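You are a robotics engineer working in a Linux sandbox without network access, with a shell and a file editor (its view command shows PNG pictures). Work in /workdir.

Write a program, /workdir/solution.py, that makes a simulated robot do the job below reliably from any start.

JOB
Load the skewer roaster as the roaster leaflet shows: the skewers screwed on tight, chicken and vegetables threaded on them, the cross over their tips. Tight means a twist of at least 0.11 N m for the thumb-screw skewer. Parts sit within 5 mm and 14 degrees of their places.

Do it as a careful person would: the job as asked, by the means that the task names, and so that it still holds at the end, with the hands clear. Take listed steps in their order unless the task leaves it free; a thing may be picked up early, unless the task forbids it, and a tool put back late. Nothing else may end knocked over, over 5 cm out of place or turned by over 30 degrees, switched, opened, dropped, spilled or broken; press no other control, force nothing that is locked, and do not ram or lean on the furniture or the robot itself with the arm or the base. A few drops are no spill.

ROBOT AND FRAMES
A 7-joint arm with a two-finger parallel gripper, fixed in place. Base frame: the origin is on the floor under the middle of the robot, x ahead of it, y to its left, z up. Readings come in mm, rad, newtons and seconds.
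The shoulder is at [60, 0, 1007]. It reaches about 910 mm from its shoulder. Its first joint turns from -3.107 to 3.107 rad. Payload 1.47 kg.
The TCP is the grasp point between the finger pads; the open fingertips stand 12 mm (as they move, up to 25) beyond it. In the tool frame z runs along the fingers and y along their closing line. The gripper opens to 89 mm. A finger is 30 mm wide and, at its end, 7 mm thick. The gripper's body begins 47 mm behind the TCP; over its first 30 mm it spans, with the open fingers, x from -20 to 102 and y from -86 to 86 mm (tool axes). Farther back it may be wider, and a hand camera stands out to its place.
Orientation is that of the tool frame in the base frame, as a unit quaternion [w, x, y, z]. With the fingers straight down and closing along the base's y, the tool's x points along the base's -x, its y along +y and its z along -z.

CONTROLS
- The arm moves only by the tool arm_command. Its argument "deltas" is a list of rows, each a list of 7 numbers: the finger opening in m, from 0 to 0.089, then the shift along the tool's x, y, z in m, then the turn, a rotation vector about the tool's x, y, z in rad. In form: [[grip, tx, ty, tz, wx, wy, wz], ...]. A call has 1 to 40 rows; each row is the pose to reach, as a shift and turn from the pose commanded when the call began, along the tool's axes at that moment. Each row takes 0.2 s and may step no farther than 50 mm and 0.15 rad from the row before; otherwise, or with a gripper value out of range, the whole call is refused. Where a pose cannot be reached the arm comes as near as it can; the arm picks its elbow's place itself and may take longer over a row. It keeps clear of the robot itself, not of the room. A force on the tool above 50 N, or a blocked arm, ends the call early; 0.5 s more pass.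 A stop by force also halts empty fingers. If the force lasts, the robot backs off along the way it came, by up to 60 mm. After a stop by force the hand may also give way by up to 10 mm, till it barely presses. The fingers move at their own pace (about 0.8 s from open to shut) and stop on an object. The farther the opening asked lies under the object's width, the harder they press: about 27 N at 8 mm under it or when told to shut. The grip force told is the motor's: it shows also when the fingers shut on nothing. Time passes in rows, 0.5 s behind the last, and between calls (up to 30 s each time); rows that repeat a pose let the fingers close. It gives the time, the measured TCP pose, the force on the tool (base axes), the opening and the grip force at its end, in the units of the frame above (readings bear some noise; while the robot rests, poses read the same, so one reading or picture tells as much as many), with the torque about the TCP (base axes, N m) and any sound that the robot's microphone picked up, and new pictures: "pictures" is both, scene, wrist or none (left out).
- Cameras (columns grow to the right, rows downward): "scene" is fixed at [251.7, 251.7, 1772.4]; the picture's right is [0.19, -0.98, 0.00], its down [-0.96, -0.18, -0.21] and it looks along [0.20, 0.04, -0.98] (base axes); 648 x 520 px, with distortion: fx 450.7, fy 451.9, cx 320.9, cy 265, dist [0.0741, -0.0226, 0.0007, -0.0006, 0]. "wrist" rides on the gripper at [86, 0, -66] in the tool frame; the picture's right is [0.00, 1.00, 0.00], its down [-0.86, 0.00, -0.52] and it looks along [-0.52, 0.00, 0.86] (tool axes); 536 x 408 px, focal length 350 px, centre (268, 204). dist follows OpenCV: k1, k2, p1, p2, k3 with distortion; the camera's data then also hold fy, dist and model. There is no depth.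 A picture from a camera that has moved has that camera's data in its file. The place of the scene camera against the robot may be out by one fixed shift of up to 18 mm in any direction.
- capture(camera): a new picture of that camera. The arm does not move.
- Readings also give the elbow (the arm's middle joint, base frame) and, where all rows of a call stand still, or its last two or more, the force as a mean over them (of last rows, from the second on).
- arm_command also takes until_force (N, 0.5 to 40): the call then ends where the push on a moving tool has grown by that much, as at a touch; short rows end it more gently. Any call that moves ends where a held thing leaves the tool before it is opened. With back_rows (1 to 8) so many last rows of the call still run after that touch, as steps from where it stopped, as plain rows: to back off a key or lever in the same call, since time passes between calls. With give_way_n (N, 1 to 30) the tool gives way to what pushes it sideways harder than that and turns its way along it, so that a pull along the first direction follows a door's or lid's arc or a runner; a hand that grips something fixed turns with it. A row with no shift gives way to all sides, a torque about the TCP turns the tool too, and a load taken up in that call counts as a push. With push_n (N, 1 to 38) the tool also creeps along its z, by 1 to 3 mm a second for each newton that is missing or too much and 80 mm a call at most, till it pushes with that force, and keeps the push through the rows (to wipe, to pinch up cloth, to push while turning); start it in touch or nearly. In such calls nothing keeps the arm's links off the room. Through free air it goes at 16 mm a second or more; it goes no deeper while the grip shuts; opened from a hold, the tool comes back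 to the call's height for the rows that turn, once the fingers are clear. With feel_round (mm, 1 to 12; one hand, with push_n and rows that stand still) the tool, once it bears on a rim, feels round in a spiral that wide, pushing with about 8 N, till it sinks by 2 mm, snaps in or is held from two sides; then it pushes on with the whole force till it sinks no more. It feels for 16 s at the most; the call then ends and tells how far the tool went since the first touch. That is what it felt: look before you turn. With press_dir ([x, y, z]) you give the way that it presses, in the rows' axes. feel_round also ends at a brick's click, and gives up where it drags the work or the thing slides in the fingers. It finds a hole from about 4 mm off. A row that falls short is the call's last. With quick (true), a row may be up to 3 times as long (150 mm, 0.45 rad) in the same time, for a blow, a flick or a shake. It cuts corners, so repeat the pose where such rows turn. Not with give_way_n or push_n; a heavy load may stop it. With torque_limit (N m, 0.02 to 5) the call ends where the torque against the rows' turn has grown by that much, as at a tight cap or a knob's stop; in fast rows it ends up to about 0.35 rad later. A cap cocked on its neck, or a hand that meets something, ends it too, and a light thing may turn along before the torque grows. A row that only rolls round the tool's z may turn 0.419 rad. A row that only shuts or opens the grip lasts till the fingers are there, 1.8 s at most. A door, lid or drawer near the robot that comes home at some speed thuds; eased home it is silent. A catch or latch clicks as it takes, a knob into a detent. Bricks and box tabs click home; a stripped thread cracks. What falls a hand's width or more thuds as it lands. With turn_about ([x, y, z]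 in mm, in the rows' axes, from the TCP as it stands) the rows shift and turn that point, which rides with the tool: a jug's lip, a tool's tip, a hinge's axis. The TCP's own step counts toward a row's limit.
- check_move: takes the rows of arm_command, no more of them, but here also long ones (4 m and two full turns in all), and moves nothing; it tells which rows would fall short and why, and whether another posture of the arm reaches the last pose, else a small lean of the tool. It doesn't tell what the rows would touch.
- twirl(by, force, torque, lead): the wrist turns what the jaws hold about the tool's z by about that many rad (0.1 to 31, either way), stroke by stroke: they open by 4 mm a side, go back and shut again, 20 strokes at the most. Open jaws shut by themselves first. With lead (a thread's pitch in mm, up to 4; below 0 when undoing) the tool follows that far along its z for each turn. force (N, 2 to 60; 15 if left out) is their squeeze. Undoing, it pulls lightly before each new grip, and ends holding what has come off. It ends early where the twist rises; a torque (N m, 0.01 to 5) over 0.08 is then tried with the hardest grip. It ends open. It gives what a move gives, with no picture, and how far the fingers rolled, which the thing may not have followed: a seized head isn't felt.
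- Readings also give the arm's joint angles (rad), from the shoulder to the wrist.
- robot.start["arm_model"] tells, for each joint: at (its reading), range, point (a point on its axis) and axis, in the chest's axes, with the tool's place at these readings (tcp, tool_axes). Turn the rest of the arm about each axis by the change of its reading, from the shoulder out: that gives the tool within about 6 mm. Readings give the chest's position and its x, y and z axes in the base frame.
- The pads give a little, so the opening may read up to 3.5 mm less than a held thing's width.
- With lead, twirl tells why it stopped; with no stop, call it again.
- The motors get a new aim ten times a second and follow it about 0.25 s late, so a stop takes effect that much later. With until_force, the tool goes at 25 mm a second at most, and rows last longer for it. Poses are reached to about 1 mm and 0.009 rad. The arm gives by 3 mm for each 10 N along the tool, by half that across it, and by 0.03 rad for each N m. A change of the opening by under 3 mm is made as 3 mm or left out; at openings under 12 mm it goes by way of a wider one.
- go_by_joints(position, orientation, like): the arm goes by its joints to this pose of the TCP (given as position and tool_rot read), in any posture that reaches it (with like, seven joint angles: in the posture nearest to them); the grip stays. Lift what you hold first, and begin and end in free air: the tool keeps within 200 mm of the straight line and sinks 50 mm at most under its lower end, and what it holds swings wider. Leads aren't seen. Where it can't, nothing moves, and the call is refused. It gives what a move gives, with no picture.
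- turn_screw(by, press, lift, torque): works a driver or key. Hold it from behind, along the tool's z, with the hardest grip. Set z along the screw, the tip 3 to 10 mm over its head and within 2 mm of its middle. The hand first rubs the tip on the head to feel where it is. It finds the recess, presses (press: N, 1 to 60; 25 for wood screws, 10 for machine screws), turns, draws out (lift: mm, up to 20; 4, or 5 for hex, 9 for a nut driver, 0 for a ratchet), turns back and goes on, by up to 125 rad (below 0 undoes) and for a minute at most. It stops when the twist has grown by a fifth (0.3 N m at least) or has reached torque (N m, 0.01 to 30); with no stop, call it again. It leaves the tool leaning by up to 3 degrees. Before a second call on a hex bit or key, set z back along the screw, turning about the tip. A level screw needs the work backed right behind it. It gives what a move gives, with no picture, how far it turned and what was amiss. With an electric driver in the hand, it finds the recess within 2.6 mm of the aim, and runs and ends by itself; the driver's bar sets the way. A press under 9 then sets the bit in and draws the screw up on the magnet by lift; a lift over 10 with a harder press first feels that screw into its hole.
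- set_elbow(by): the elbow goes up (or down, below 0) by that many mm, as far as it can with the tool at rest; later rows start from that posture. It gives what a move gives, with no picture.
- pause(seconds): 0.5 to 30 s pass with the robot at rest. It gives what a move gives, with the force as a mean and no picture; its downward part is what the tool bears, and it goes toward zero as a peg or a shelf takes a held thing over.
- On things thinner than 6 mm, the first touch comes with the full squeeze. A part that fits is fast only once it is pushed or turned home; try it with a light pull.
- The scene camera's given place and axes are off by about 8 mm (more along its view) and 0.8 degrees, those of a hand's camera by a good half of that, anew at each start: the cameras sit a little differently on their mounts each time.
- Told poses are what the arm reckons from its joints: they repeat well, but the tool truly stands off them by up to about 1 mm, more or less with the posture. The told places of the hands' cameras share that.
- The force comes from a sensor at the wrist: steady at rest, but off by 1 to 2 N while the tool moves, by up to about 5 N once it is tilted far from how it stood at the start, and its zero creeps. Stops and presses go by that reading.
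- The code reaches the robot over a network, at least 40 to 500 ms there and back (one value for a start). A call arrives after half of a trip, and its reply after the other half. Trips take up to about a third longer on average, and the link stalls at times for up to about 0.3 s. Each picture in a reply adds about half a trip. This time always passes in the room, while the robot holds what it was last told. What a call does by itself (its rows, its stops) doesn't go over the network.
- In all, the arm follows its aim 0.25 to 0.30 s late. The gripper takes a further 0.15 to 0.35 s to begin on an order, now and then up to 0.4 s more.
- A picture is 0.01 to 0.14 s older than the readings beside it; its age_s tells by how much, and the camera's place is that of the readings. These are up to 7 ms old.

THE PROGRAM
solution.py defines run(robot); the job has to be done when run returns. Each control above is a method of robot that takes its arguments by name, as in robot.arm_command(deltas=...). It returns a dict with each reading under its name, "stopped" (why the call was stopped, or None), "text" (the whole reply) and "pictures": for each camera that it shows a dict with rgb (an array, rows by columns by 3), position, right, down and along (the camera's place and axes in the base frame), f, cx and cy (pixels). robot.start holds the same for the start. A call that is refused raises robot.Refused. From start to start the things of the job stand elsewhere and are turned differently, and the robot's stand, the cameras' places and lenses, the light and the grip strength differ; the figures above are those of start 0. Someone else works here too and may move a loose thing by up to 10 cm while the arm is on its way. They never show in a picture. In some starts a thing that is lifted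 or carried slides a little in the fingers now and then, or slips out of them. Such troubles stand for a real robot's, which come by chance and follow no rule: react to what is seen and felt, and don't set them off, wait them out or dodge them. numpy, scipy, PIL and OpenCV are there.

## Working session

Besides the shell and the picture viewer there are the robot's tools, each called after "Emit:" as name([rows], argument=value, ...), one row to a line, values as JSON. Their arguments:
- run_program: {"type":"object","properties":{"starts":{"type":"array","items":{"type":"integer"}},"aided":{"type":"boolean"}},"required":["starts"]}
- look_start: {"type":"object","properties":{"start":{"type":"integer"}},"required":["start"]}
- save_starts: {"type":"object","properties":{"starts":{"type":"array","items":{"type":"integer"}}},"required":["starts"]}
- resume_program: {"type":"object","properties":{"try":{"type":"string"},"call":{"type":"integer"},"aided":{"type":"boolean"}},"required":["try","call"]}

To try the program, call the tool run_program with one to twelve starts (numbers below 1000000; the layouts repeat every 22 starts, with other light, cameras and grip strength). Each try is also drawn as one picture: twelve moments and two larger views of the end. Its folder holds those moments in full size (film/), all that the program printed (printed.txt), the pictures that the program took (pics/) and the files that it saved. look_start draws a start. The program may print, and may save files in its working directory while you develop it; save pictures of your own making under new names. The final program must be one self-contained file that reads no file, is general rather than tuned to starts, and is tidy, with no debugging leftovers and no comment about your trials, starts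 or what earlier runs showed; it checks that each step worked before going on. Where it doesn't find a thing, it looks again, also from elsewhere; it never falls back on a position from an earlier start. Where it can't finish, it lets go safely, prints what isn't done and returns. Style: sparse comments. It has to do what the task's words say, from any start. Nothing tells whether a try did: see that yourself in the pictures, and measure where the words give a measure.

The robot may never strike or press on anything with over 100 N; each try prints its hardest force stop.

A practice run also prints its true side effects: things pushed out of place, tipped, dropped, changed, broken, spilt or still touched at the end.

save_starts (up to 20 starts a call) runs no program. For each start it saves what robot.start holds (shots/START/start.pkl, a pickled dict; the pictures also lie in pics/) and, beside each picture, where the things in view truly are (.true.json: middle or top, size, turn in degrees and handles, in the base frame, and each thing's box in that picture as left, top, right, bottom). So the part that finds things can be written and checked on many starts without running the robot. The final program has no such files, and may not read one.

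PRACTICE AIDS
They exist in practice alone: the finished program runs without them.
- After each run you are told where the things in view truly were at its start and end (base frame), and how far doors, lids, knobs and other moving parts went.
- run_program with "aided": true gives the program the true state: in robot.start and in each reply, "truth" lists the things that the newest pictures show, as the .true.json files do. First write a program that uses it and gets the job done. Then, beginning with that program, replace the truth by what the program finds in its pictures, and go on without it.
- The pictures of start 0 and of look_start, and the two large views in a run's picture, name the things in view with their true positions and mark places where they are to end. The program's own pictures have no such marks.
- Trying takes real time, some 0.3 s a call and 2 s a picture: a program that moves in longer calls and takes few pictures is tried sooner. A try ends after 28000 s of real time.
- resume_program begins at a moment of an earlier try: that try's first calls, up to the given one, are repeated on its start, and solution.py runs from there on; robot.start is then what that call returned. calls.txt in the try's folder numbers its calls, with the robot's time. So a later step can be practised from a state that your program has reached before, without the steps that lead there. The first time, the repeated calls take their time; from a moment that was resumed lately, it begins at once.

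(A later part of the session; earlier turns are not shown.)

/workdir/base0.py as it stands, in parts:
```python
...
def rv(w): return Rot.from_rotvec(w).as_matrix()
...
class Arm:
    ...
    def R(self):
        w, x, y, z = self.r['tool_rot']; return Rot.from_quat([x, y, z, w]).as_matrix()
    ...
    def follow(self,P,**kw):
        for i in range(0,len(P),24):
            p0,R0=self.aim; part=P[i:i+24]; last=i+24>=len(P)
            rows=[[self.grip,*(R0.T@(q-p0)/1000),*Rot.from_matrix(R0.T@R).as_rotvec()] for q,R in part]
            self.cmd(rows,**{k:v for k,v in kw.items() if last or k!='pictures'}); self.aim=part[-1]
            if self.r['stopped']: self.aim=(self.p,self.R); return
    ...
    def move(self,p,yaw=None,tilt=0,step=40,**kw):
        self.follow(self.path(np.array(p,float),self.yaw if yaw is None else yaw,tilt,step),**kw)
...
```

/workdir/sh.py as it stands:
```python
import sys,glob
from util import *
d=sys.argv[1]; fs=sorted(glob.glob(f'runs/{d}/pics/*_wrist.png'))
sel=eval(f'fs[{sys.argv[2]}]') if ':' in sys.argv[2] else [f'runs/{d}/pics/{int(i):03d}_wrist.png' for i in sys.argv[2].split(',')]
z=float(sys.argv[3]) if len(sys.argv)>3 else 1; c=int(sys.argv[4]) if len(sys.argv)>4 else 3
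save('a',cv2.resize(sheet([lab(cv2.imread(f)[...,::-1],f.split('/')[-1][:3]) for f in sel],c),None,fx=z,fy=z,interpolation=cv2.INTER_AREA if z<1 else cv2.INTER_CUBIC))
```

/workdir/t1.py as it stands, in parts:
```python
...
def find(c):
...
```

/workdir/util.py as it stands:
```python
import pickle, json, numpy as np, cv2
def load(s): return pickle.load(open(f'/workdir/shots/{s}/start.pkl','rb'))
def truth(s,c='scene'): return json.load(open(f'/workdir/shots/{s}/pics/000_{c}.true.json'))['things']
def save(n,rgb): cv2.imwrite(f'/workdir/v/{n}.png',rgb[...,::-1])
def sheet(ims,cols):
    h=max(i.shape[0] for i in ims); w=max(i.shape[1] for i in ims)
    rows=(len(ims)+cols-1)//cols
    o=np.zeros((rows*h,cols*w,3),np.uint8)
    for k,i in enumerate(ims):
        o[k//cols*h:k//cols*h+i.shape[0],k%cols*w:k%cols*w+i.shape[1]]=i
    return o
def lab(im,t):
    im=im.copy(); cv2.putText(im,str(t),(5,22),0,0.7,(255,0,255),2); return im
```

```bash
cd /workdir; d=$(ls runs | tail -1); cut -c1-170 runs/$d/printed.txt | head -24; python3 sh.py $d 1: 0.58 6
```

```text
goto [([-0.5, 0.4, 0.2], [2.0, 6.0, 4.0]), ([0.5, 0.3, -0.7], [-6.0, -8.0, 2.0]), ([-0.1, 0.2, 0.3], [4.0, 2.0, -1.0])]
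42 42.0 0.0
39 39.1 0.0
36 37.2 2.1
33 36.5 9.5
30 35.9 14.6
goto [([0.3, 0.3, 0.5], [1.0, 2.0, -0.0]), ([0.4, 0.1, -0.1], [1.0, 2.0, 1.0]), ([0.0, 0.0, -0.3], [-8.0, -3.0, -0.0])]
time: 298.3 | position: [600.6, 301.9, 904.7] | force: [0.2, 0.0, -0.8] | mean force: [0.12, 0.02, -0.76] | torque: [0.0, 0.02, 0.01] | gripper_width: 35.9 | grip_force: 
time: 301.2 | position: [600.7, 301.9, 884.4] | force: [0.0, 0.0, -0.7] | torque: [0.0, 0.0, 0.01] | gripper_width: 35.9 | grip_force: 14.7
STOP stopped in row 16: the force on the tool changed by as much as was asked; the commanded po
time: 304.8 | position: [601.3, 302.4, 817.4] | force: [-0.4, -0.3, 0.1] | torque: [0.0, 0.01, 0.0] | gripper_width: 35.9 | grip_force: 14.7 | stopped in row 16: the forc
time: 307.5 | position: [601.4, 302.3, 817.4] | force: [0.2, -0.1, 0.0] | mean force: [0.0, -0.05, -0.21] | torque: [0.02, 0.02, 0.01] | gripper_width: 50.4 | grip_force:
goto [([-0.5, -0.2, 0.1], [6.0, -1.0, -1.0]), ([0.7, -0.2, -0.4], [2.0, -5.0, 4.0]), ([-0.4, 0.2, 0.5], [-4.0, 2.0, -5.0])]
42 42.4 0.0
39 39.1 0.1
36 36.5 15.4
STOP stopped in row 1: the held thing left the tool; the commanded pose is now the measured one
goto [([-0.1, -1.0, -0.6], [-2.0, 1.0, 6.0]), ([-0.2, -0.1, -0.7], [-3.0, 3.0, -3.0]), ([-0.4, 0.4, 0.7], [3.0, -3.0, 4.0])]
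time: 334.4 | position: [602.5, 301.5, 895.9] | force: [0.4, -0.1, -0.2] | mean force: [0.26, -0.02, -0.43] | torque: [0.01, 0.06, 0.0] | gripper_width: 37.2 | grip_force
STOP stopped in row 7: the force on the tool changed by as much as was asked; the commanded pos
time: 336.4 | position: [601.9, 302.2, 886.3] | force: [0.1, -0.1, -0.6] | torque: [0.01, 0.03, 0.01] | gripper_width: 37.2 | grip_force: 4.2 | stopped in row 7: the forc
time: 339.1 | position: [602.0, 302.2, 886.8] | force: [0.2, 0.1, -0.2] | mean force: [0.16, -0.06, -0.36] | torque: [-0.01, 0.04, 0.01] | gripper_width: 50.0 | grip_forc
goto [([-0.9, -0.9, -0.2], [-6.0, 2.0, -5.0]), ([-0.3, -0.2, -0.1], [9.0, 1.0, 1.0]), ([0.4, -0.2, 0.2], [-3.0, 3.0, -0.0])]
42 41.6 0.0
```

View /workdir/v/a.png

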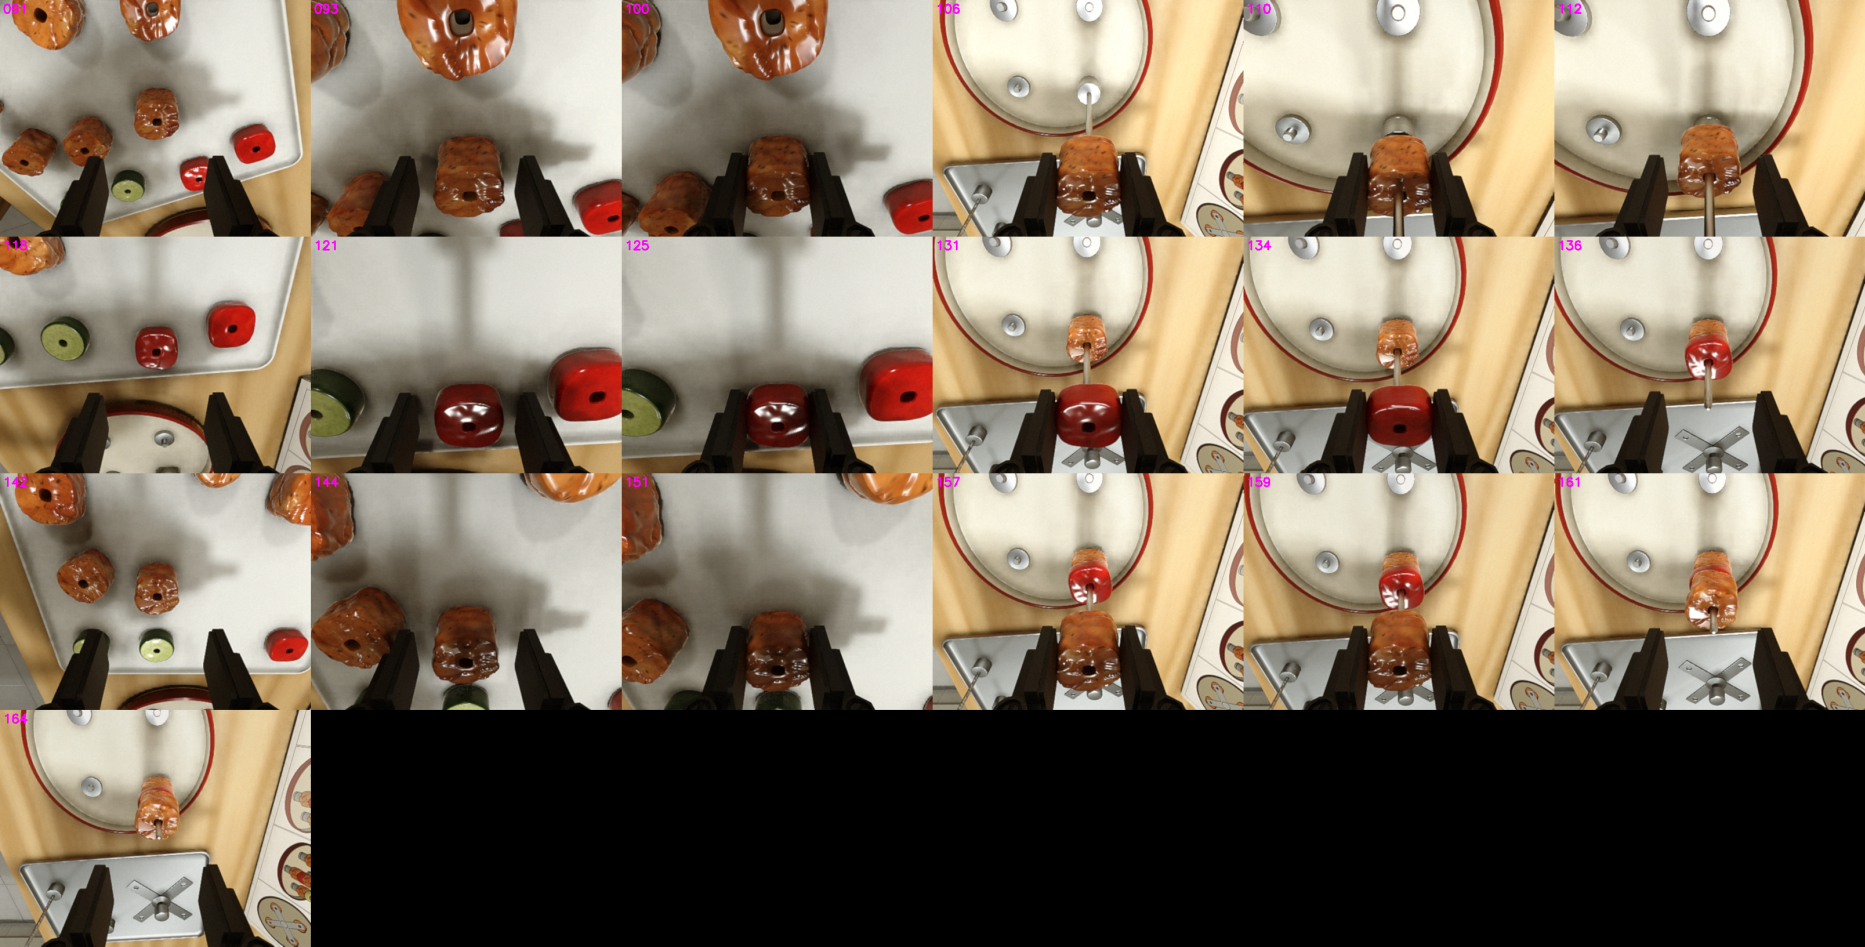

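```bash
cd /workdir; { cat base0.py; cat <<'E'
def run(robot):
    a = Arm(robot); rng=np.random.default_rng(0)
    a.move([480,330,930],np.radians(120)); p,R=a.aim; D=[]
    for k in range(260):
        sc=rng.choice([0.3,0.6,1,1.5,3,8]) 
        q=p+rng.uniform(-1,1,3)*sc; Q=rv(rng.uniform(-1,1,3)*sc*0.005)@R
        a.follow([(q,Q)]*2,pictures='wrist' if k<0 else 'none')
        D.append((q-p,Rot.from_matrix(Q@R.T).as_rotvec(),a.p-p,Rot.from_matrix(a.R@R.T).as_rotvec(),a.r['time']))
    pickle.dump((R,D),open('log.pkl','wb'))
E
} > solution.py
```

```text
(no output)
```

Emit:
resume_program(try="runs/010_start0", call=67)

```text
start 0: the program ran to its end; ended at 539 s after 261 calls; force stops 0; side effects: none; picture: runs/013_start0/film.png
truly, at the start (base frame, mm): spiced chicken chunk middle [354.0, 585.0, 758.0], turned -64.0 degrees; spiced chicken chunk middle [513.0, 624.0, 754.0], turned -115.0 degrees; red pepper chunk middle [486.0, 508.0, 752.0], turned -45.0 degrees; spiced chicken chunk middle [199.0, 541.0, 754.0], turned 166.0 degrees; spiced chicken chunk middle [384.0, 511.0, 758.0], turned 20.0 degrees; courgette round middle [387.0, 409.0, 752.0], turned -25.0 degrees; spiced chicken chunk middle [291.0, 559.0, 758.0], turned 75.0 degrees; spiced chicken chunk middle [334.0, 462.0, 758.0], turned 45.0 degrees; courgette round middle [338.0, 359.0, 752.0], turned -5.0 degrees; spiced chicken chunk middle [232.0, 465.0, 758.0], turned 30.0 degrees; spiced chicken chunk middle [285.0, 429.0, 758.0], turned -19.0 degrees; red pepper chunk middle [453.0, 452.0, 752.0], turned 130.0 degrees; top cross middle [758.0, 157.0, 761.0], turned -41.0 degrees; thumb-screw skewer middle [608.0, 58.0, 800.0], turned -41.0 degrees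; thumb-screw skewer middle [684.0, -7.0, 800.0], turned -41.0 degrees; thumb-screw skewer middle [652.0, 109.0, 800.0], turned -41.0 degrees
truly, at the end (base frame, mm): spiced chicken chunk middle [354.0, 585.0, 758.0], turned -64.0 degrees; spiced chicken chunk middle [513.0, 624.0, 754.0], turned -115.0 degrees; red pepper chunk middle [486.0, 508.0, 752.0], turned -45.0 degrees; spiced chicken chunk middle [199.0, 541.0, 754.0], turned 166.0 degrees; spiced chicken chunk middle [384.0, 511.0, 758.0], turned 20.0 degrees; courgette round middle [387.0, 409.0, 752.0], turned -25.0 degrees; spiced chicken chunk middle [291.0, 559.0, 758.0], turned 75.0 degrees; spiced chicken chunk middle [334.0, 462.0, 758.0], turned 45.0 degrees; courgette round middle [338.0, 359.0, 752.0], turned -5.0 degrees; spiced chicken chunk middle [232.0, 465.0, 758.0], turned 30.0 degrees; spiced chicken chunk middle [285.0, 429.0, 758.0], turned -19.0 degrees; red pepper chunk middle [453.0, 452.0, 752.0], turned 130.0 degrees; top cross middle [758.0, 157.0, 761.0], turned -41.0 degrees; thumb-screw skewer middle [608.0, 58.0, 800.0], turned -41.0 degrees; thumb-screw skewer middle [684.0, -7.0, 800.0], turned -41.0 degrees; thumb-screw skewer middle [600.0, 302.0, 807.0], turned -31.0 degrees
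```

```bash
cd /workdir; d=$(ls runs | tail -1); python3 - <<E
import pickle,numpy as np
from util import *
R,D=pickle.load(open('runs/$d/log.pkl','rb'))
c,w,m,mw=[np.array([d[i] for d in D]) for i in range(4)]
ims=[]
for C,M,S in [(c,m,1),(w,mw,100),(w@R,mw@R,100)]:
  for i in range(3):
    off=np.median(M[:,i]-C[:,i]); Mi=(M[:,i]-off)*S; Ci=C[:,i]*S
    im=np.full((300,600,3),255,np.uint8)
    for g in range(-4,5): cv2.line(im,(300+g*70,0),(300+g*70,300),(220,220,220))
    for g in (-1,-.5,0,.5,1): cv2.line(im,(0,int(150-g*120)),(600,int(150-g*120)),(220,220,220))
    for x,y in zip(Ci[1:]-Mi[:-1],Ci[1:]-Mi[1:]): cv2.circle(im,(int(300+np.clip(x,-4.2,4.2)*70),int(150-y*120)),2,(200,0,0),-1)
    ims.append(lab(im,round(off*S,2)))
save('a',sheet(ims,3))
E
```

```text
(no output)
```

View /workdir/v/a.png

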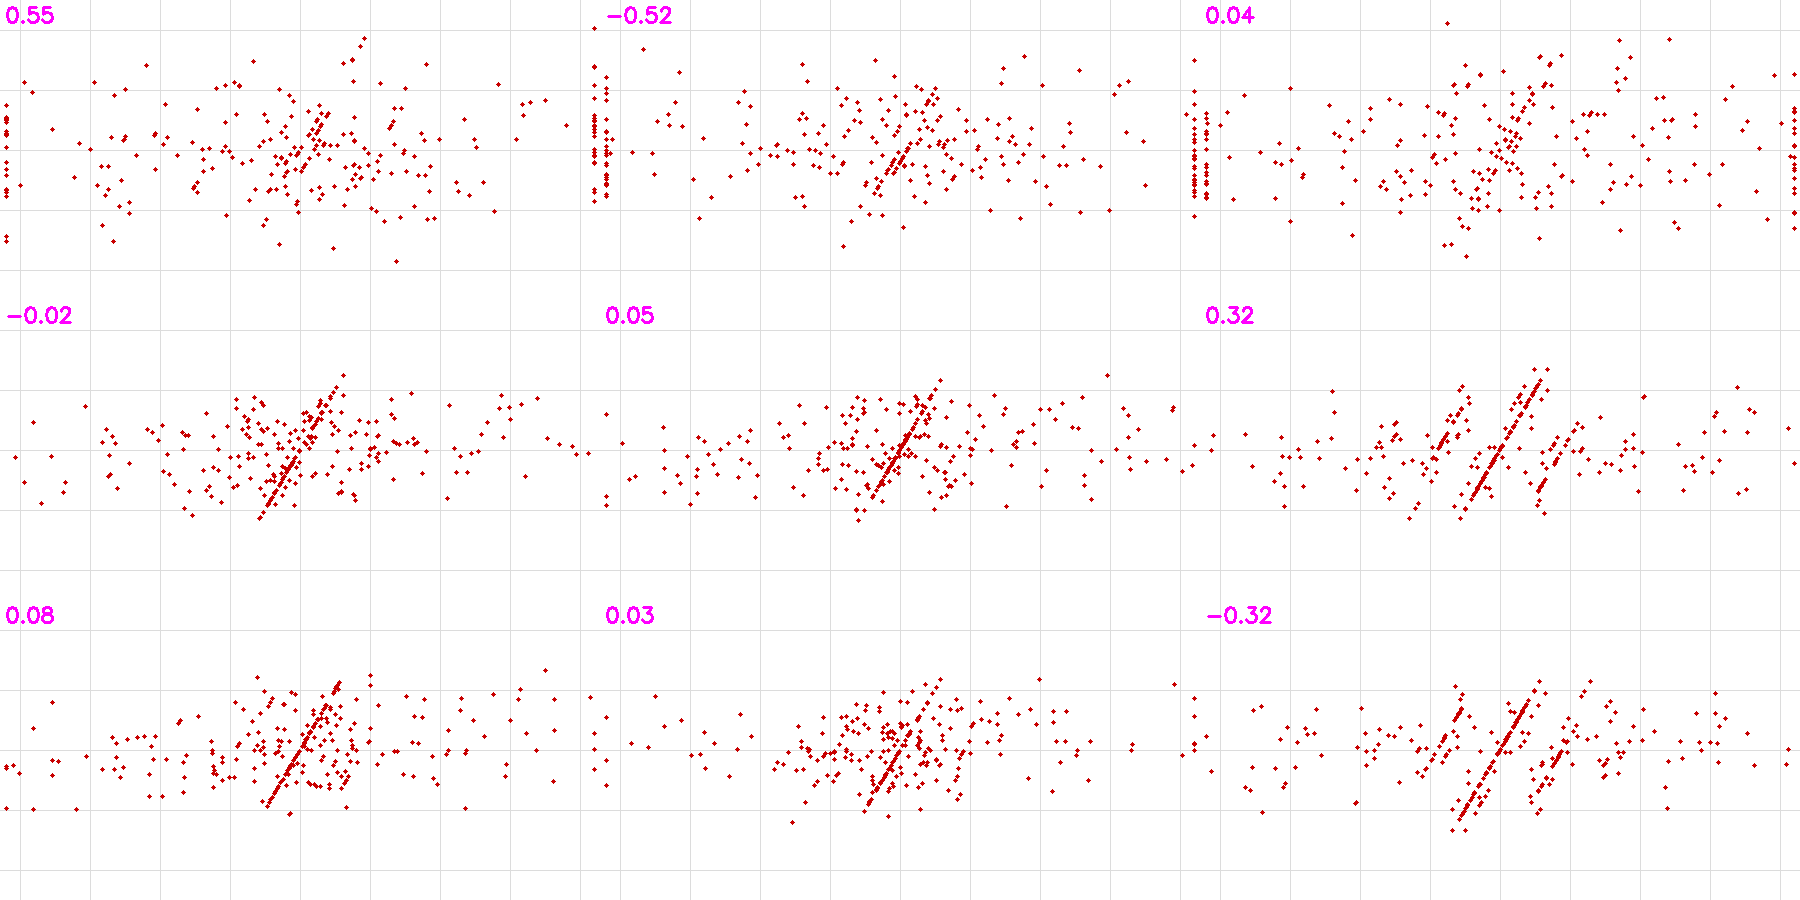

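```bash
cd /workdir; python3 - <<E
import pickle,numpy as np
from util import *
R,D=pickle.load(open('runs/013_start0/log.pkl','rb'))
c,w,m,mw=[np.array([d[i] for d in D]) for i in range(4)]
def per(x,qs):
    s=[abs(np.exp(2j*np.pi*x/q).mean()) for q in qs]; i=np.argmax(s); return round(qs[i],4),round(s[i],2)
for nm,M,qs in [('base',m,np.arange(.4,1.5,.002)),('tool',m@R,np.arange(.4,1.5,.002)),('rb',mw,np.arange(.004,.015,.00002)),('rt',mw@R,np.arange(.004,.015,.00002))]:
    print(nm,[per(M[:,i],qs) for i in range(3)],'diff',[per(np.diff(M[:,i]),qs) for i in range(3)])
print(np.std(m-c,0),np.std((m-c)@R,0),np.std(mw-w,0))
print(np.round(np.c_[c@R,m@R][40:60],1))
E
```

```text
base [(np.float64(1.232), np.float64(0.12)), (np.float64(0.428), np.float64(0.13)), (np.float64(1.052), np.float64(0.15))] diff [(np.float64(1.23), np.float64(0.18)), (np.float64(1.194), np.float64(0.2)), (np.float64(1.082), np.float64(0.33))]
tool [(np.float64(0.904), np.float64(0.14)), (np.float64(1.118), np.float64(0.09)), (np.float64(1.052), np.float64(0.15))] diff [(np.float64(0.882), np.float64(0.18)), (np.float64(0.416), np.float64(0.12)), (np.float64(1.082), np.float64(0.33))]
rb [(np.float64(0.0147), np.float64(0.22)), (np.float64(0.0051), np.float64(0.14)), (np.float64(0.015), np.float64(0.17))] diff [(np.float64(0.0125), np.float64(0.36)), (np.float64(0.0091), np.float64(0.39)), (np.float64(0.0093), np.float64(0.57))]
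rt [(np.float64(0.0044), np.float64(0.21)), (np.float64(0.0128), np.float64(0.22)), (np.float64(0.015), np.float64(0.17))] diff [(np.float64(0.0047), np.float64(0.28)), (np.float64(0.012), np.float64(0.28)), (np.float64(0.0093), np.float64(0.57))]
[0.34157916 0.3020232  0.36987241] [0.29984968 0.34348872 0.36987241] [0.00252037 0.00245851 0.00267199]
[[ 5.5 -0.1  4.4  4.8 -0.   4. ]
 [ 0.7 -2.3  3.  -0.  -2.2  3.2]
 [ 0.5  1.  -0.7  0.1  1.3 -0.1]
 [ 1.3  0.8 -2.5  0.2  0.7 -1.6]
 [-1.2  4.3  6.5 -1.7  4.1  6.6]
 [-0.  -0.1 -0.1 -0.5 -0.4  0. ]
 [-0.3  0.8  0.9 -0.8  0.7  1. ]
 [ 1.5  1.1 -3.   0.9  1.2 -2.8]
 [ 0.6 -0.1  2.2 -0.7 -0.3  2.5]
 [-0.8  2.1  0.1 -1.7  2.5  0.3]
 [ 0.4 -0.2  0.2 -0.3  0.2  0.6]
 [-0.5 -0.3  0.4 -1.7 -0.3  0.4]
 [-2.7 -1.2 -1.3 -3.3 -1.1 -0.4]
 [-0.  -0.6 -0.1  0.1 -0.8  0.5]
 [ 0.1  0.1  0.2 -0.4  0.2  0.5]
 [-0.1 -0.2 -0.2 -0.6  0.3 -0.7]
 [ 0.4 -0.5  0.4 -0.5  0.1  0.7]
 [-0.1 -0.1 -0.1 -0.5  0.2  0.6]
 [-0.1 -0.   0.6 -0.5  0.2  0.6]
 [ 0.2  0.9  0.2 -0.6  1.3  0.4]]
```

```bash
cd /workdir; python3 - <<E
from util import *
import t1
for s in range(22):
    T={}
    for ss in (s,s+22):
        if ss<40:
            for c in ('scene','wrist'):
                for t in truth(ss,c): T[(t['name'],tuple(t['centre']))]=t
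    r=lambda n:sorted([int(np.hypot(k[1][0]-60,k[1][1])) for k in T if any(x in k[0] for x in n)])
    b=np.array(t1.find(load(s)['pictures']['wrist'])[:2])
    print(s,'dish',int(np.hypot(b[0]-60,b[1])),int(np.degrees(np.arctan2(b[1],b[0]-60))),'sk',r(['skewer']),'cr',r(['cross']),'food',r(['chunk','round'])[-4:],[ (k[0][:10],T[k]['size']) for k in T if not any(x in k[0] for x in('skewer','cross','chunk','round'))] if s<3 else '')
E
```

```text
0 dish 579 31 sk [551, 601, 624] cr [715] food [605, 654, 662, 771] []
1 dish 421 -24 sk [455, 503, 535] cr [616] food [501, 519, 569, 686] []
2 dish 598 22 sk [612, 664, 681] cr [778] food [592, 657, 661, 785] []
3 dish 458 34 sk [435, 491, 501] cr [607] food [566, 581, 605, 678] 
4 dish 423 -22 sk [445, 492, 526] cr [618] food [483, 501, 592, 631] 
5 dish 460 42 sk [407, 461, 479] cr [556] food [565, 591, 624, 687] 
6 dish 560 20 sk [569, 615, 650] cr [739] food [563, 612, 620, 623] 
7 dish 519 31 sk [507, 561, 576] cr [677] food [624, 644, 672, 750] 
8 dish 552 42 sk [477, 530, 540] cr [655] food [703, 728, 779, 820] 
9 dish 554 42 sk [496, 538, 560] cr [675] food [645, 675, 713, 815] 
10 dish 541 22 sk [582, 626, 665] cr [734] food [604, 641, 679, 768] 
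11 dish 522 35 sk [496, 548, 570] cr [663] food [606, 648, 730, 749] 
12 dish 522 30 sk [510, 559, 586] cr [672] food [584, 653, 763, 790] 
13 dish 468 28 sk [465, 516, 537] cr [610] food [612, 646, 689, 736] 
14 dish 422 -23 sk [446, 493, 525] cr [606] food [493, 500, 519, 649] 
15 dish 443 -29 sk [499, 543, 581] cr [653] food [439, 494, 506, 605] 
16 dish 458 35 sk [430, 484, 502] cr [599] food [569, 600, 681, 699] 
17 dish 455 35 sk [431, 482, 505] cr [603] food [581, 599, 643, 706] 
18 dish 447 -29 sk [489, 531, 574] cr [638] food [491, 494, 516, 615] 
19 dish 536 44 sk [488, 541, 549] cr [666] food [675, 678, 699, 745] 
20 dish 453 40 sk [407, 461, 477] cr [576] food [601, 607, 614, 687] 
21 dish 393 -9 sk [399, 445, 481] cr [556] food [506, 553, 618, 644] 
```

```bash
cd /workdir; mkdir -p src; cat > src/a_head.py <<'E'
"""Load the skewer roaster: screw on four skewers, thread the food, set the cross on top.

Lengths are in mm, angles in rad. A tool attitude is a yaw (where the hand camera stands, seen
from above) and a lean about the closing line (above 0 the camera rises).
"""
from collections import namedtuple

import cv2
import numpy as np
from scipy.optimize import least_squares
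from scipy.spatial.transform import Rotation

UP = np.array([0.0, 0.0, 1.0])
QUARTER = np.pi / 2

# The parts; heights of the dish count from the counter.
COUNTER_GUESS = 740.0
TRAY_FLOOR = 4.0
RIM_R, RIM_Z, RIM_BEAD = 99.7, 18.8, 2.3
ENAMEL_R, ENAMEL_Z = 97.5, 20.2
STUD_CIRCLE, WASHER_R, WASHER_Z, STUD_Z = 56.57, 12.1, 11.0, 19.0
NUT_R, NUT_H, ROD_R, SKEWER_H, PITCH = 12.85, 18.0, 2.45, 112.0, 1.25
TIP_Z = WASHER_Z + SKEWER_H
FOOD_R, HOLE_R = 19.0, 3.7
FOOD_H = {"chicken": 28.0, "pepper": 16.0, "courgette": 16.0}
ARM_HALF, ARM_LENGTH, PLATE_H, EYE_R = 10.0, 70.0, 2.0, 4.0
KNOB_R, CROSS_H = 11.0, 34.0


def turn(vector):
    return Rotation.from_rotvec(vector).as_matrix()


def wrap(angle, period=2 * np.pi):
    return (angle + period / 2) % period - period / 2


def heading(angle):
    angle = np.asarray(angle, float)
    return np.stack([np.cos(angle), np.sin(angle), 0 * angle], -1)


def bearing(vector):
    return np.arctan2(vector[1], vector[0])


def unit(vector):
    return vector / np.maximum(np.linalg.norm(vector, axis=-1, keepdims=True), 1e-9)


def at(place, z):
    return np.array([place[0], place[1], z], float)


def apart(a, b):
    return float(np.hypot(a[0] - b[0], a[1] - b[1]))


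def attitude(yaw, lean=0.0):
    c, s = np.cos(yaw), np.sin(yaw)
    return np.array([[c, s, 0], [s, -c, 0], [0, 0, -1.0]]) @ turn([0, lean, 0])


def tool_axes(reading):
    w, x, y, z = reading["tool_rot"]
    return Rotation.from_quat([x, y, z, w]).as_matrix()


def fingertip(opening):
    """How far the fingertips stand beyond the TCP; they swing on 55 mm links."""
    return np.sqrt(55.0 ** 2 - (opening / 2 - 8.8) ** 2) - 30.0


E
cat > src/b_view.py <<'E'
# ---------------------------------------------------------------- pictures

def camera_axes(picture):
    return np.stack([picture["right"], picture["down"], picture["along"]], 1).astype(float)


class Mount:
    """The hand camera's place on the tool: as told, and the error found by calibration."""

    def __init__(self, reading):
        picture, axes = reading["pictures"]["wrist"], tool_axes(reading)
        self.place = axes.T @ (picture["position"] - np.array(reading["position"]))
        self.axes = axes.T @ camera_axes(picture)
        self.correct(np.zeros(6))

    def correct(self, error):
        self.true_place = self.place + error[:3]
        self.true_axes = turn(error[3:6] / 100) @ self.axes


class Picture:
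    def __init__(self, picture):
        self.rgb = picture["rgb"].astype(np.float32)
        r, g, b = self.rgb.transpose(2, 0, 1)
        self.red = (r - g) - 0.7 * np.abs(g - b)
        self.grey = self.rgb.mean(2)
        self.focal = np.array([picture["f"], picture.get("fy", picture["f"])])
        self.middle = np.array([picture["cx"], picture["cy"]])
        self.radial = picture.get("dist", (0.0, 0.0))[:2]
        self.told_place, self.told_axes = np.array(picture["position"], float), camera_axes(picture)
        self.free = np.zeros(self.grey.shape, np.float32)
        self.free[3:-3, 3:-3] = 1

    @property
    def place(self):
        return self.told_place

    @property
    def axes(self):
        return self.told_axes

    def project(self, points):
        local = (points - self.place) @ self.axes
        flat = np.clip(local[..., :2] / np.maximum(local[..., 2:], 1.0), -1.5, 1.5)
        r2 = (flat ** 2).sum(-1, keepdims=True)
        return self.middle + self.focal * flat * (1 + r2 * (self.radial[0] + r2 * self.radial[1]))

    def ray(self, pixels):
        flat = (pixels - self.middle) / self.focal
        return np.concatenate([flat, np.ones_like(flat[..., :1])], -1) @ self.axes.T

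    def on_level(self, pixels, z):
        ray = self.ray(pixels)
        return self.place + ray * (z - self.place[2]) / np.minimum(ray[..., 2:], -0.05)

    def sample(self, image, points):
        return pick(image, self.project(points))

    def shows(self, points):
        return self.sample(self.free, points) > 0.99


class View(Picture):
    """A picture of the hand camera, with the tool's pose and the fingers masked out."""

    def __init__(self, reading, mount):
        super().__init__(reading["pictures"]["wrist"])
        self.mount = mount
        self.tool = self.told_axes @ mount.axes.T
        self.tcp = self.told_place - self.tool @ mount.place
        self.opening = reading["gripper_width"]
        half, tip = self.opening / 2, fingertip(self.opening)
        self.unmasked = self.free.copy()
        for side in (-1, 1):
            for depth, outer, end in ((17, 11, tip + 1.5), (19, 15, tip - 14), (22, 40, tip - 36)):
                box = [[x, side * y, z] for x in (-depth, depth) for y in (half - 0.5, half + outer)
                       for z in (end, -35)]
                corners = self.project(self.world(np.array(box)))
                cv2.fillConvexPoly(self.free, cv2.convexHull(corners.astype(np.int32)), 0)

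    @property
    def place(self):
        return self.tcp + self.tool @ self.mount.true_place

    @property
    def axes(self):
        return self.tool @ self.mount.true_axes

    def world(self, local):
        return self.tcp + local @ self.tool.T

    def local(self, points):
        return (points - self.tcp) @ self.tool


def pick(image, pixels):
    flat = pixels.reshape(-1, 2).astype(np.float32)
    count = len(flat)
    flat = np.pad(flat, ((0, -count % 512 + 512), (0, 0))).reshape(-1, 512, 2)
    values = cv2.remap(image, flat, None, cv2.INTER_LINEAR)
    return values.reshape((-1,) + image.shape[2:])[:count].reshape(pixels.shape[:-1] + image.shape[2:])


def ground(centre, half, step, z):
    """A level grid of points; rows run along y, columns along x."""
    ticks = np.arange(-half, half + step / 2, step)
    x, y = np.meshgrid(centre[0] + ticks, centre[1] + ticks)
    return np.stack([x, y, np.full_like(x, z)], -1)


def radii(half, step):
    ticks = np.arange(-(half // step), half // step + 1) * step
    return np.hypot(*np.meshgrid(ticks, ticks))


def mean_over(image, mask):
    return cv2.filter2D(image.astype(np.float32), -1, (mask / mask.sum()).astype(np.float32))


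def peaks(score, grid, least, spacing, most):
    score, found = score.copy(), []
    while len(found) < most and score.max() > least:
        index = np.unravel_index(score.argmax(), score.shape)
        found.append((grid[index].copy(), float(score[index])))
        score[np.linalg.norm(grid - grid[index], axis=-1) < spacing] = -np.inf
    return found


# ---------------------------------------------------------------- fitting outlines

# Points of an outline, the way out of the part there, and which of them show. With a channel,
# that channel falls (sign 1) or rises (sign -1) on the way out; without, any step of colour counts.
Edge = namedtuple("Edge", "points along out shown channel sign", defaults=(True, None, 1))
Fit = namedtuple("Fit", "x support seen")


def circle(centre, radius, count, axes=np.eye(3)):
    angles = np.linspace(0, 2 * np.pi, count, endpoint=False)
    out = heading(angles) @ axes.T
    return Edge(centre + radius * out, heading(angles + QUARTER) @ axes.T, out)


def line(start, end, count, out):
    points = np.linspace(start, end, count)
    return Edge(points, np.tile(unit(end - start), (count, 1)), np.tile(out, (count, 1)))


def flanks(view, start, end, radius, count):
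    """The two silhouette lines of a cylinder."""
    side = unit(np.cross(end - start, start - view.place))
    return [line(start + s * radius * side, end + s * radius * side, count, s * side) for s in (-1, 1)]


def facing_away(view, edge):
    """Above 0 where the wall under a level outline is turned away from the camera."""
    sight = edge.points - view.place
    return (sight * edge.out).sum(1) / np.abs(sight[:, 2])


def seek(view, edge, reach):
    """Finds the picture's edge across each point: its pixels, normals, and which were seen and found."""
    pixels = view.project(edge.points)
    along = unit(view.project(edge.points + 0.1 * edge.along) - pixels)
    normal = along[:, ::-1] * [-1, 1]
    outward = ((view.project(edge.points + 0.1 * edge.out) - pixels) * normal).sum(1)
    normal *= np.where(outward < 0, -1, 1)[:, None]
    steps = np.arange(-reach - 1, reach + 1.1, 0.5)
    across = pixels[:, None] + steps[:, None] * normal[:, None]
    image = getattr(view, edge.channel or "rgb")
    profile = np.mean([pick(image, across + k * along[:, None]) for k in (-1, 0, 1)], 0)
    fall = profile[:, :-2] - profile[:, 2:]
    strength = edge.sign * fall if edge.channel else np.linalg.norm(fall, axis=2)
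    best = (strength[:, 1:-1] * (1 - 0.5 * (steps[2:-2] / reach) ** 2)).argmax(1) + 1
    before, peak, after = (strength[np.arange(len(best)), best + k] for k in (-1, 0, 1))
    offset = steps[best + 1] + 0.25 * np.clip((before - after) / np.minimum(before - 2 * peak + after, -1e-6), -2, 2)
    hit = pixels + offset[:, None] * normal
    free = view.unmasked if edge.channel == "grey" and edge.sign < 0 else view.free
    seen = edge.shown & (pick(free, pixels) > 0.99)
    return hit, normal, seen, seen & (peak > 4) & (peak >= 0.9 * np.maximum(before, after))


def fit(views, outline, start, slack, reaches):
    """Fits outline(view, x) to the views; slack is how far each of x may be expected from start."""
    start = np.array(start, float)
    x = start
    for reach in reaches:
        marks = [[seek(view, edge, reach) for edge in outline(view, x)] for view in views]

        def misses(x):
            return np.concatenate([((view.project(edge.points) - hit) * normal).sum(1)[found]
                                   for view, row in zip(views, marks)
                                   for edge, (hit, normal, _, found) in zip(outline(view, x), row)])

        x = least_squares(lambda x: np.r_[misses(x), (x - start) / slack], x, x_scale="jac", max_nfev=10,
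                          loss="soft_l1" if reach > 3 else "cauchy", f_scale=0.6).x
    seen = sum(mark[2].sum() for row in marks for mark in row)
    return Fit(x, (np.abs(misses(x)) < 1.0).sum() / max(seen, 1), seen)


E
cat > src/c_dish.py <<'E'
# ---------------------------------------------------------------- the dish

def find_rim(picture, z, centre, half):
    """The best place for the red rim, and the share of it that shows there."""
    grid = ground(centre, half + 110, 3.0, z + RIM_Z)
    red = picture.sample(picture.red / (picture.rgb[..., 0] + 40), grid) * picture.shows(grid)
    thin = cv2.morphologyEx(red, cv2.MORPH_TOPHAT, cv2.getStructuringElement(cv2.MORPH_ELLIPSE, (9, 9)))
    marked = cv2.dilate(((thin > 0.1) & (red > 0.12)).astype(np.uint8), np.ones((3, 3)))
    r = radii(120, 3.0)
    score = mean_over(marked, np.abs(r - RIM_R - 1) < 2) - mean_over(marked, np.abs(r - 84) < 5)
    return peaks(score, grid, -1, 1, 1)[0]


def studs(dish):
    return dish[:3] + STUD_CIRCLE * heading(dish[3] + QUARTER * np.arange(4))


def find_studs(views, centre):
    """The dish's yaw, from the steel that is bluer than the enamel."""
    angles = np.radians(np.arange(90))
    patch = ground((0, 0), 8, 4.0, WASHER_Z).reshape(-1, 3)
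    points = centre + STUD_CIRCLE * heading(angles[:, None] + QUARTER * np.arange(4))[:, :, None] + patch
    score = sum(view.sample(view.rgb[..., 2] / (view.rgb[..., 0] + 10), points).mean((1, 2)) for view in views)
    return angles[score.argmax()]


def rim_outline(view, dish):
    bead = circle(dish[:3] + RIM_Z * UP, RIM_R, 120)
    away = facing_away(view, bead)
    side = unit(np.cross(bead.points - view.place, bead.along))
    side *= np.sign((side * bead.out).sum(1, keepdims=True))
    enamel = circle(dish[:3] + ENAMEL_Z * UP, ENAMEL_R, 120)
    return [Edge(bead.points + RIM_BEAD * side, bead.along, side, away > 0.1, "red"),
            Edge(bead.points - RIM_BEAD * side, bead.along, -side, away < 0.15, "red"),
            Edge(enamel.points, enamel.along, -enamel.out, away > 0.25, "red")]


def washer_outline(view, stud):
    top = circle(stud + WASHER_Z * UP, WASHER_R, 32)
    return [top._replace(shown=facing_away(view, top) > -0.05)]


def finger_outline(view, F=(0.45, 0.45, 11.9, -14.9, 12.0)):
    edges, half = [], view.opening / 2
    for side in (-1, 1):
        for start, end, out in (([-11, half + F[0], F[2]], [10, half + F[0], F[2]], [0, -1, 0]),
                                ([F[3], half + F[1], 8], [F[3], half + F[1], -8], [0, -1, 0]),
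                                ([15, half + 3.5, F[4]], [15, half + 6, F[4]], [0, 0, 1])):
            start, end, out = (np.array(v) * [1, side, 1] for v in (start, end, out))
            edge = line(view.world(start), view.world(end), 8, view.tool @ out)
            edges.append(edge._replace(channel="grey", sign=-1))
    return edges


def calibrate(views, mount, dish):
    """Fits the camera's mount and the dish's pose together, to the dish and the fingertips."""
    def outline(view, x, parts):
        mount.correct(x[4:])
        edges = rim_outline(view, x[:4])
        if parts > 0:
            edges += [edge for stud in studs(x[:4]) for edge in washer_outline(view, stud)]
        return edges + (finger_outline(view) if parts > 1 else [])

    slack = np.array([30, 30, 30, 0.1, 5, 5, 5, 1, 1, 1])
    x = np.r_[dish[:3], 0, np.zeros(6)]
    x = fit(views, lambda v, x: outline(v, x, 0), x, slack, (24, 12, 6)).x
    mount.correct(x[4:])
    x[3] = find_studs(views, x[:3])
    x = fit(views, lambda v, x: outline(v, x, 1), x, slack, (6, 3)).x
    result = fit(views, lambda v, x: outline(v, x, 2), x, slack, (16, 5, 2))
    mount.correct(result.x[4:])
    return result._replace(x=result.x[:4])


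E
cat > dev.py <<'E'
import pickle,numpy as np,cv2,time,glob
from util import save,sheet,lab
np.set_printoptions(suppress=True,linewidth=200,precision=2)
exec(''.join(open(f).read() for f in sorted(glob.glob('/workdir/src/*.py'))))
def draw(view,edges,z=3,box=None):
    im=cv2.resize(view.rgb.astype(np.uint8),None,fx=z,fy=z,interpolation=cv2.INTER_CUBIC)
    U=[]
    for e in edges:
        uv=(view.project(e.points)+.5)*z-.5; sh=np.broadcast_to(e.shown,len(uv)); U.append(uv)
        for p,s in zip(uv,sh):
            if s: cv2.circle(im,(int(p[0]*8),int(p[1]*8)),8,(0,255,0),-1,cv2.LINE_AA,3)
    if box:
        U=np.concatenate(U); c=(U.min(0)+U.max(0))/2; im=cv2.getRectSubPix(im,box,tuple(map(float,c)))
    return im
def setup(d):
    T,L=pickle.load(open(f'/workdir/runs/{d}/log.pkl','rb')); m=Mount(L[0]); V=[View(l,m) for l in L]
    for v,l in zip(V,L): v.tag=l['tag']
    B=[v for v in V if v.tag=='base']; c=find_rim(B[0],740,B[0].tcp,200)[0]
    r=calibrate([B[i] for i in (0,1,2,4)],m,at(c,740)); return T,V,m,r
E
cat > t2.py <<'E'
from dev import *
for s in (0,1,5):
    t=time.time(); T,V,m,r=setup(f'005_start{s}'); print(r,m.true_place,time.time()-t)
    B=[v for v in V if v.tag=='base']
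    f=fit(B,lambda v,x:finger_outline(v,x),(0.45,0.45,11.9,-14.9,12.0),np.ones(5)*5,(6,3,2)); print(f)
    for v in B[:1]:
        o=[]
        for e in finger_outline(v):
            h,n,se,fo=seek(v,e,5); o.append(((v.project(e.points)-h)*n).sum(1)[fo].mean())
        print(np.array(o))
E
python3 t2.py
```

```text
Fit(x=array([544.16, 302.26, 739.57,  -0.  ]), support=np.float64(0.9866562009419152), seen=np.int64(1274)) [ 87.2   -0.65 -60.35] 1.1068108081817627
Fit(x=array([  0.48,   0.23,  12.07, -14.12,  11.92]), support=np.float64(0.9806201550387597), seen=np.int64(258))
[-0.23  0.05  0.15 -0.21  0.45  0.25]
Fit(x=array([ 449.11, -169.6 ,  739.67,    0.79]), support=np.float64(0.9602803738317757), seen=np.int64(1284)) [ 82.54   0.06 -61.34] 1.1751062870025635
Fit(x=array([  0.96,   0.46,  13.02, -14.89,  11.87]), support=np.float64(0.9891304347826086), seen=np.int64(276))
[-0.74  0.15 -0.12 -0.13  0.08  0.21]
Fit(x=array([401.49, 302.42, 739.61,   0.  ]), support=np.float64(0.9766173031956352), seen=np.int64(1283)) [ 89.57  -3.88 -74.15] 1.039992094039917
Fit(x=array([  1.82,   0.95,  14.79, -15.89,  11.97]), support=np.float64(0.9930555555555556), seen=np.int64(288))
[-0.06  0.3   0.02 -0.66  0.15  0.04]
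```

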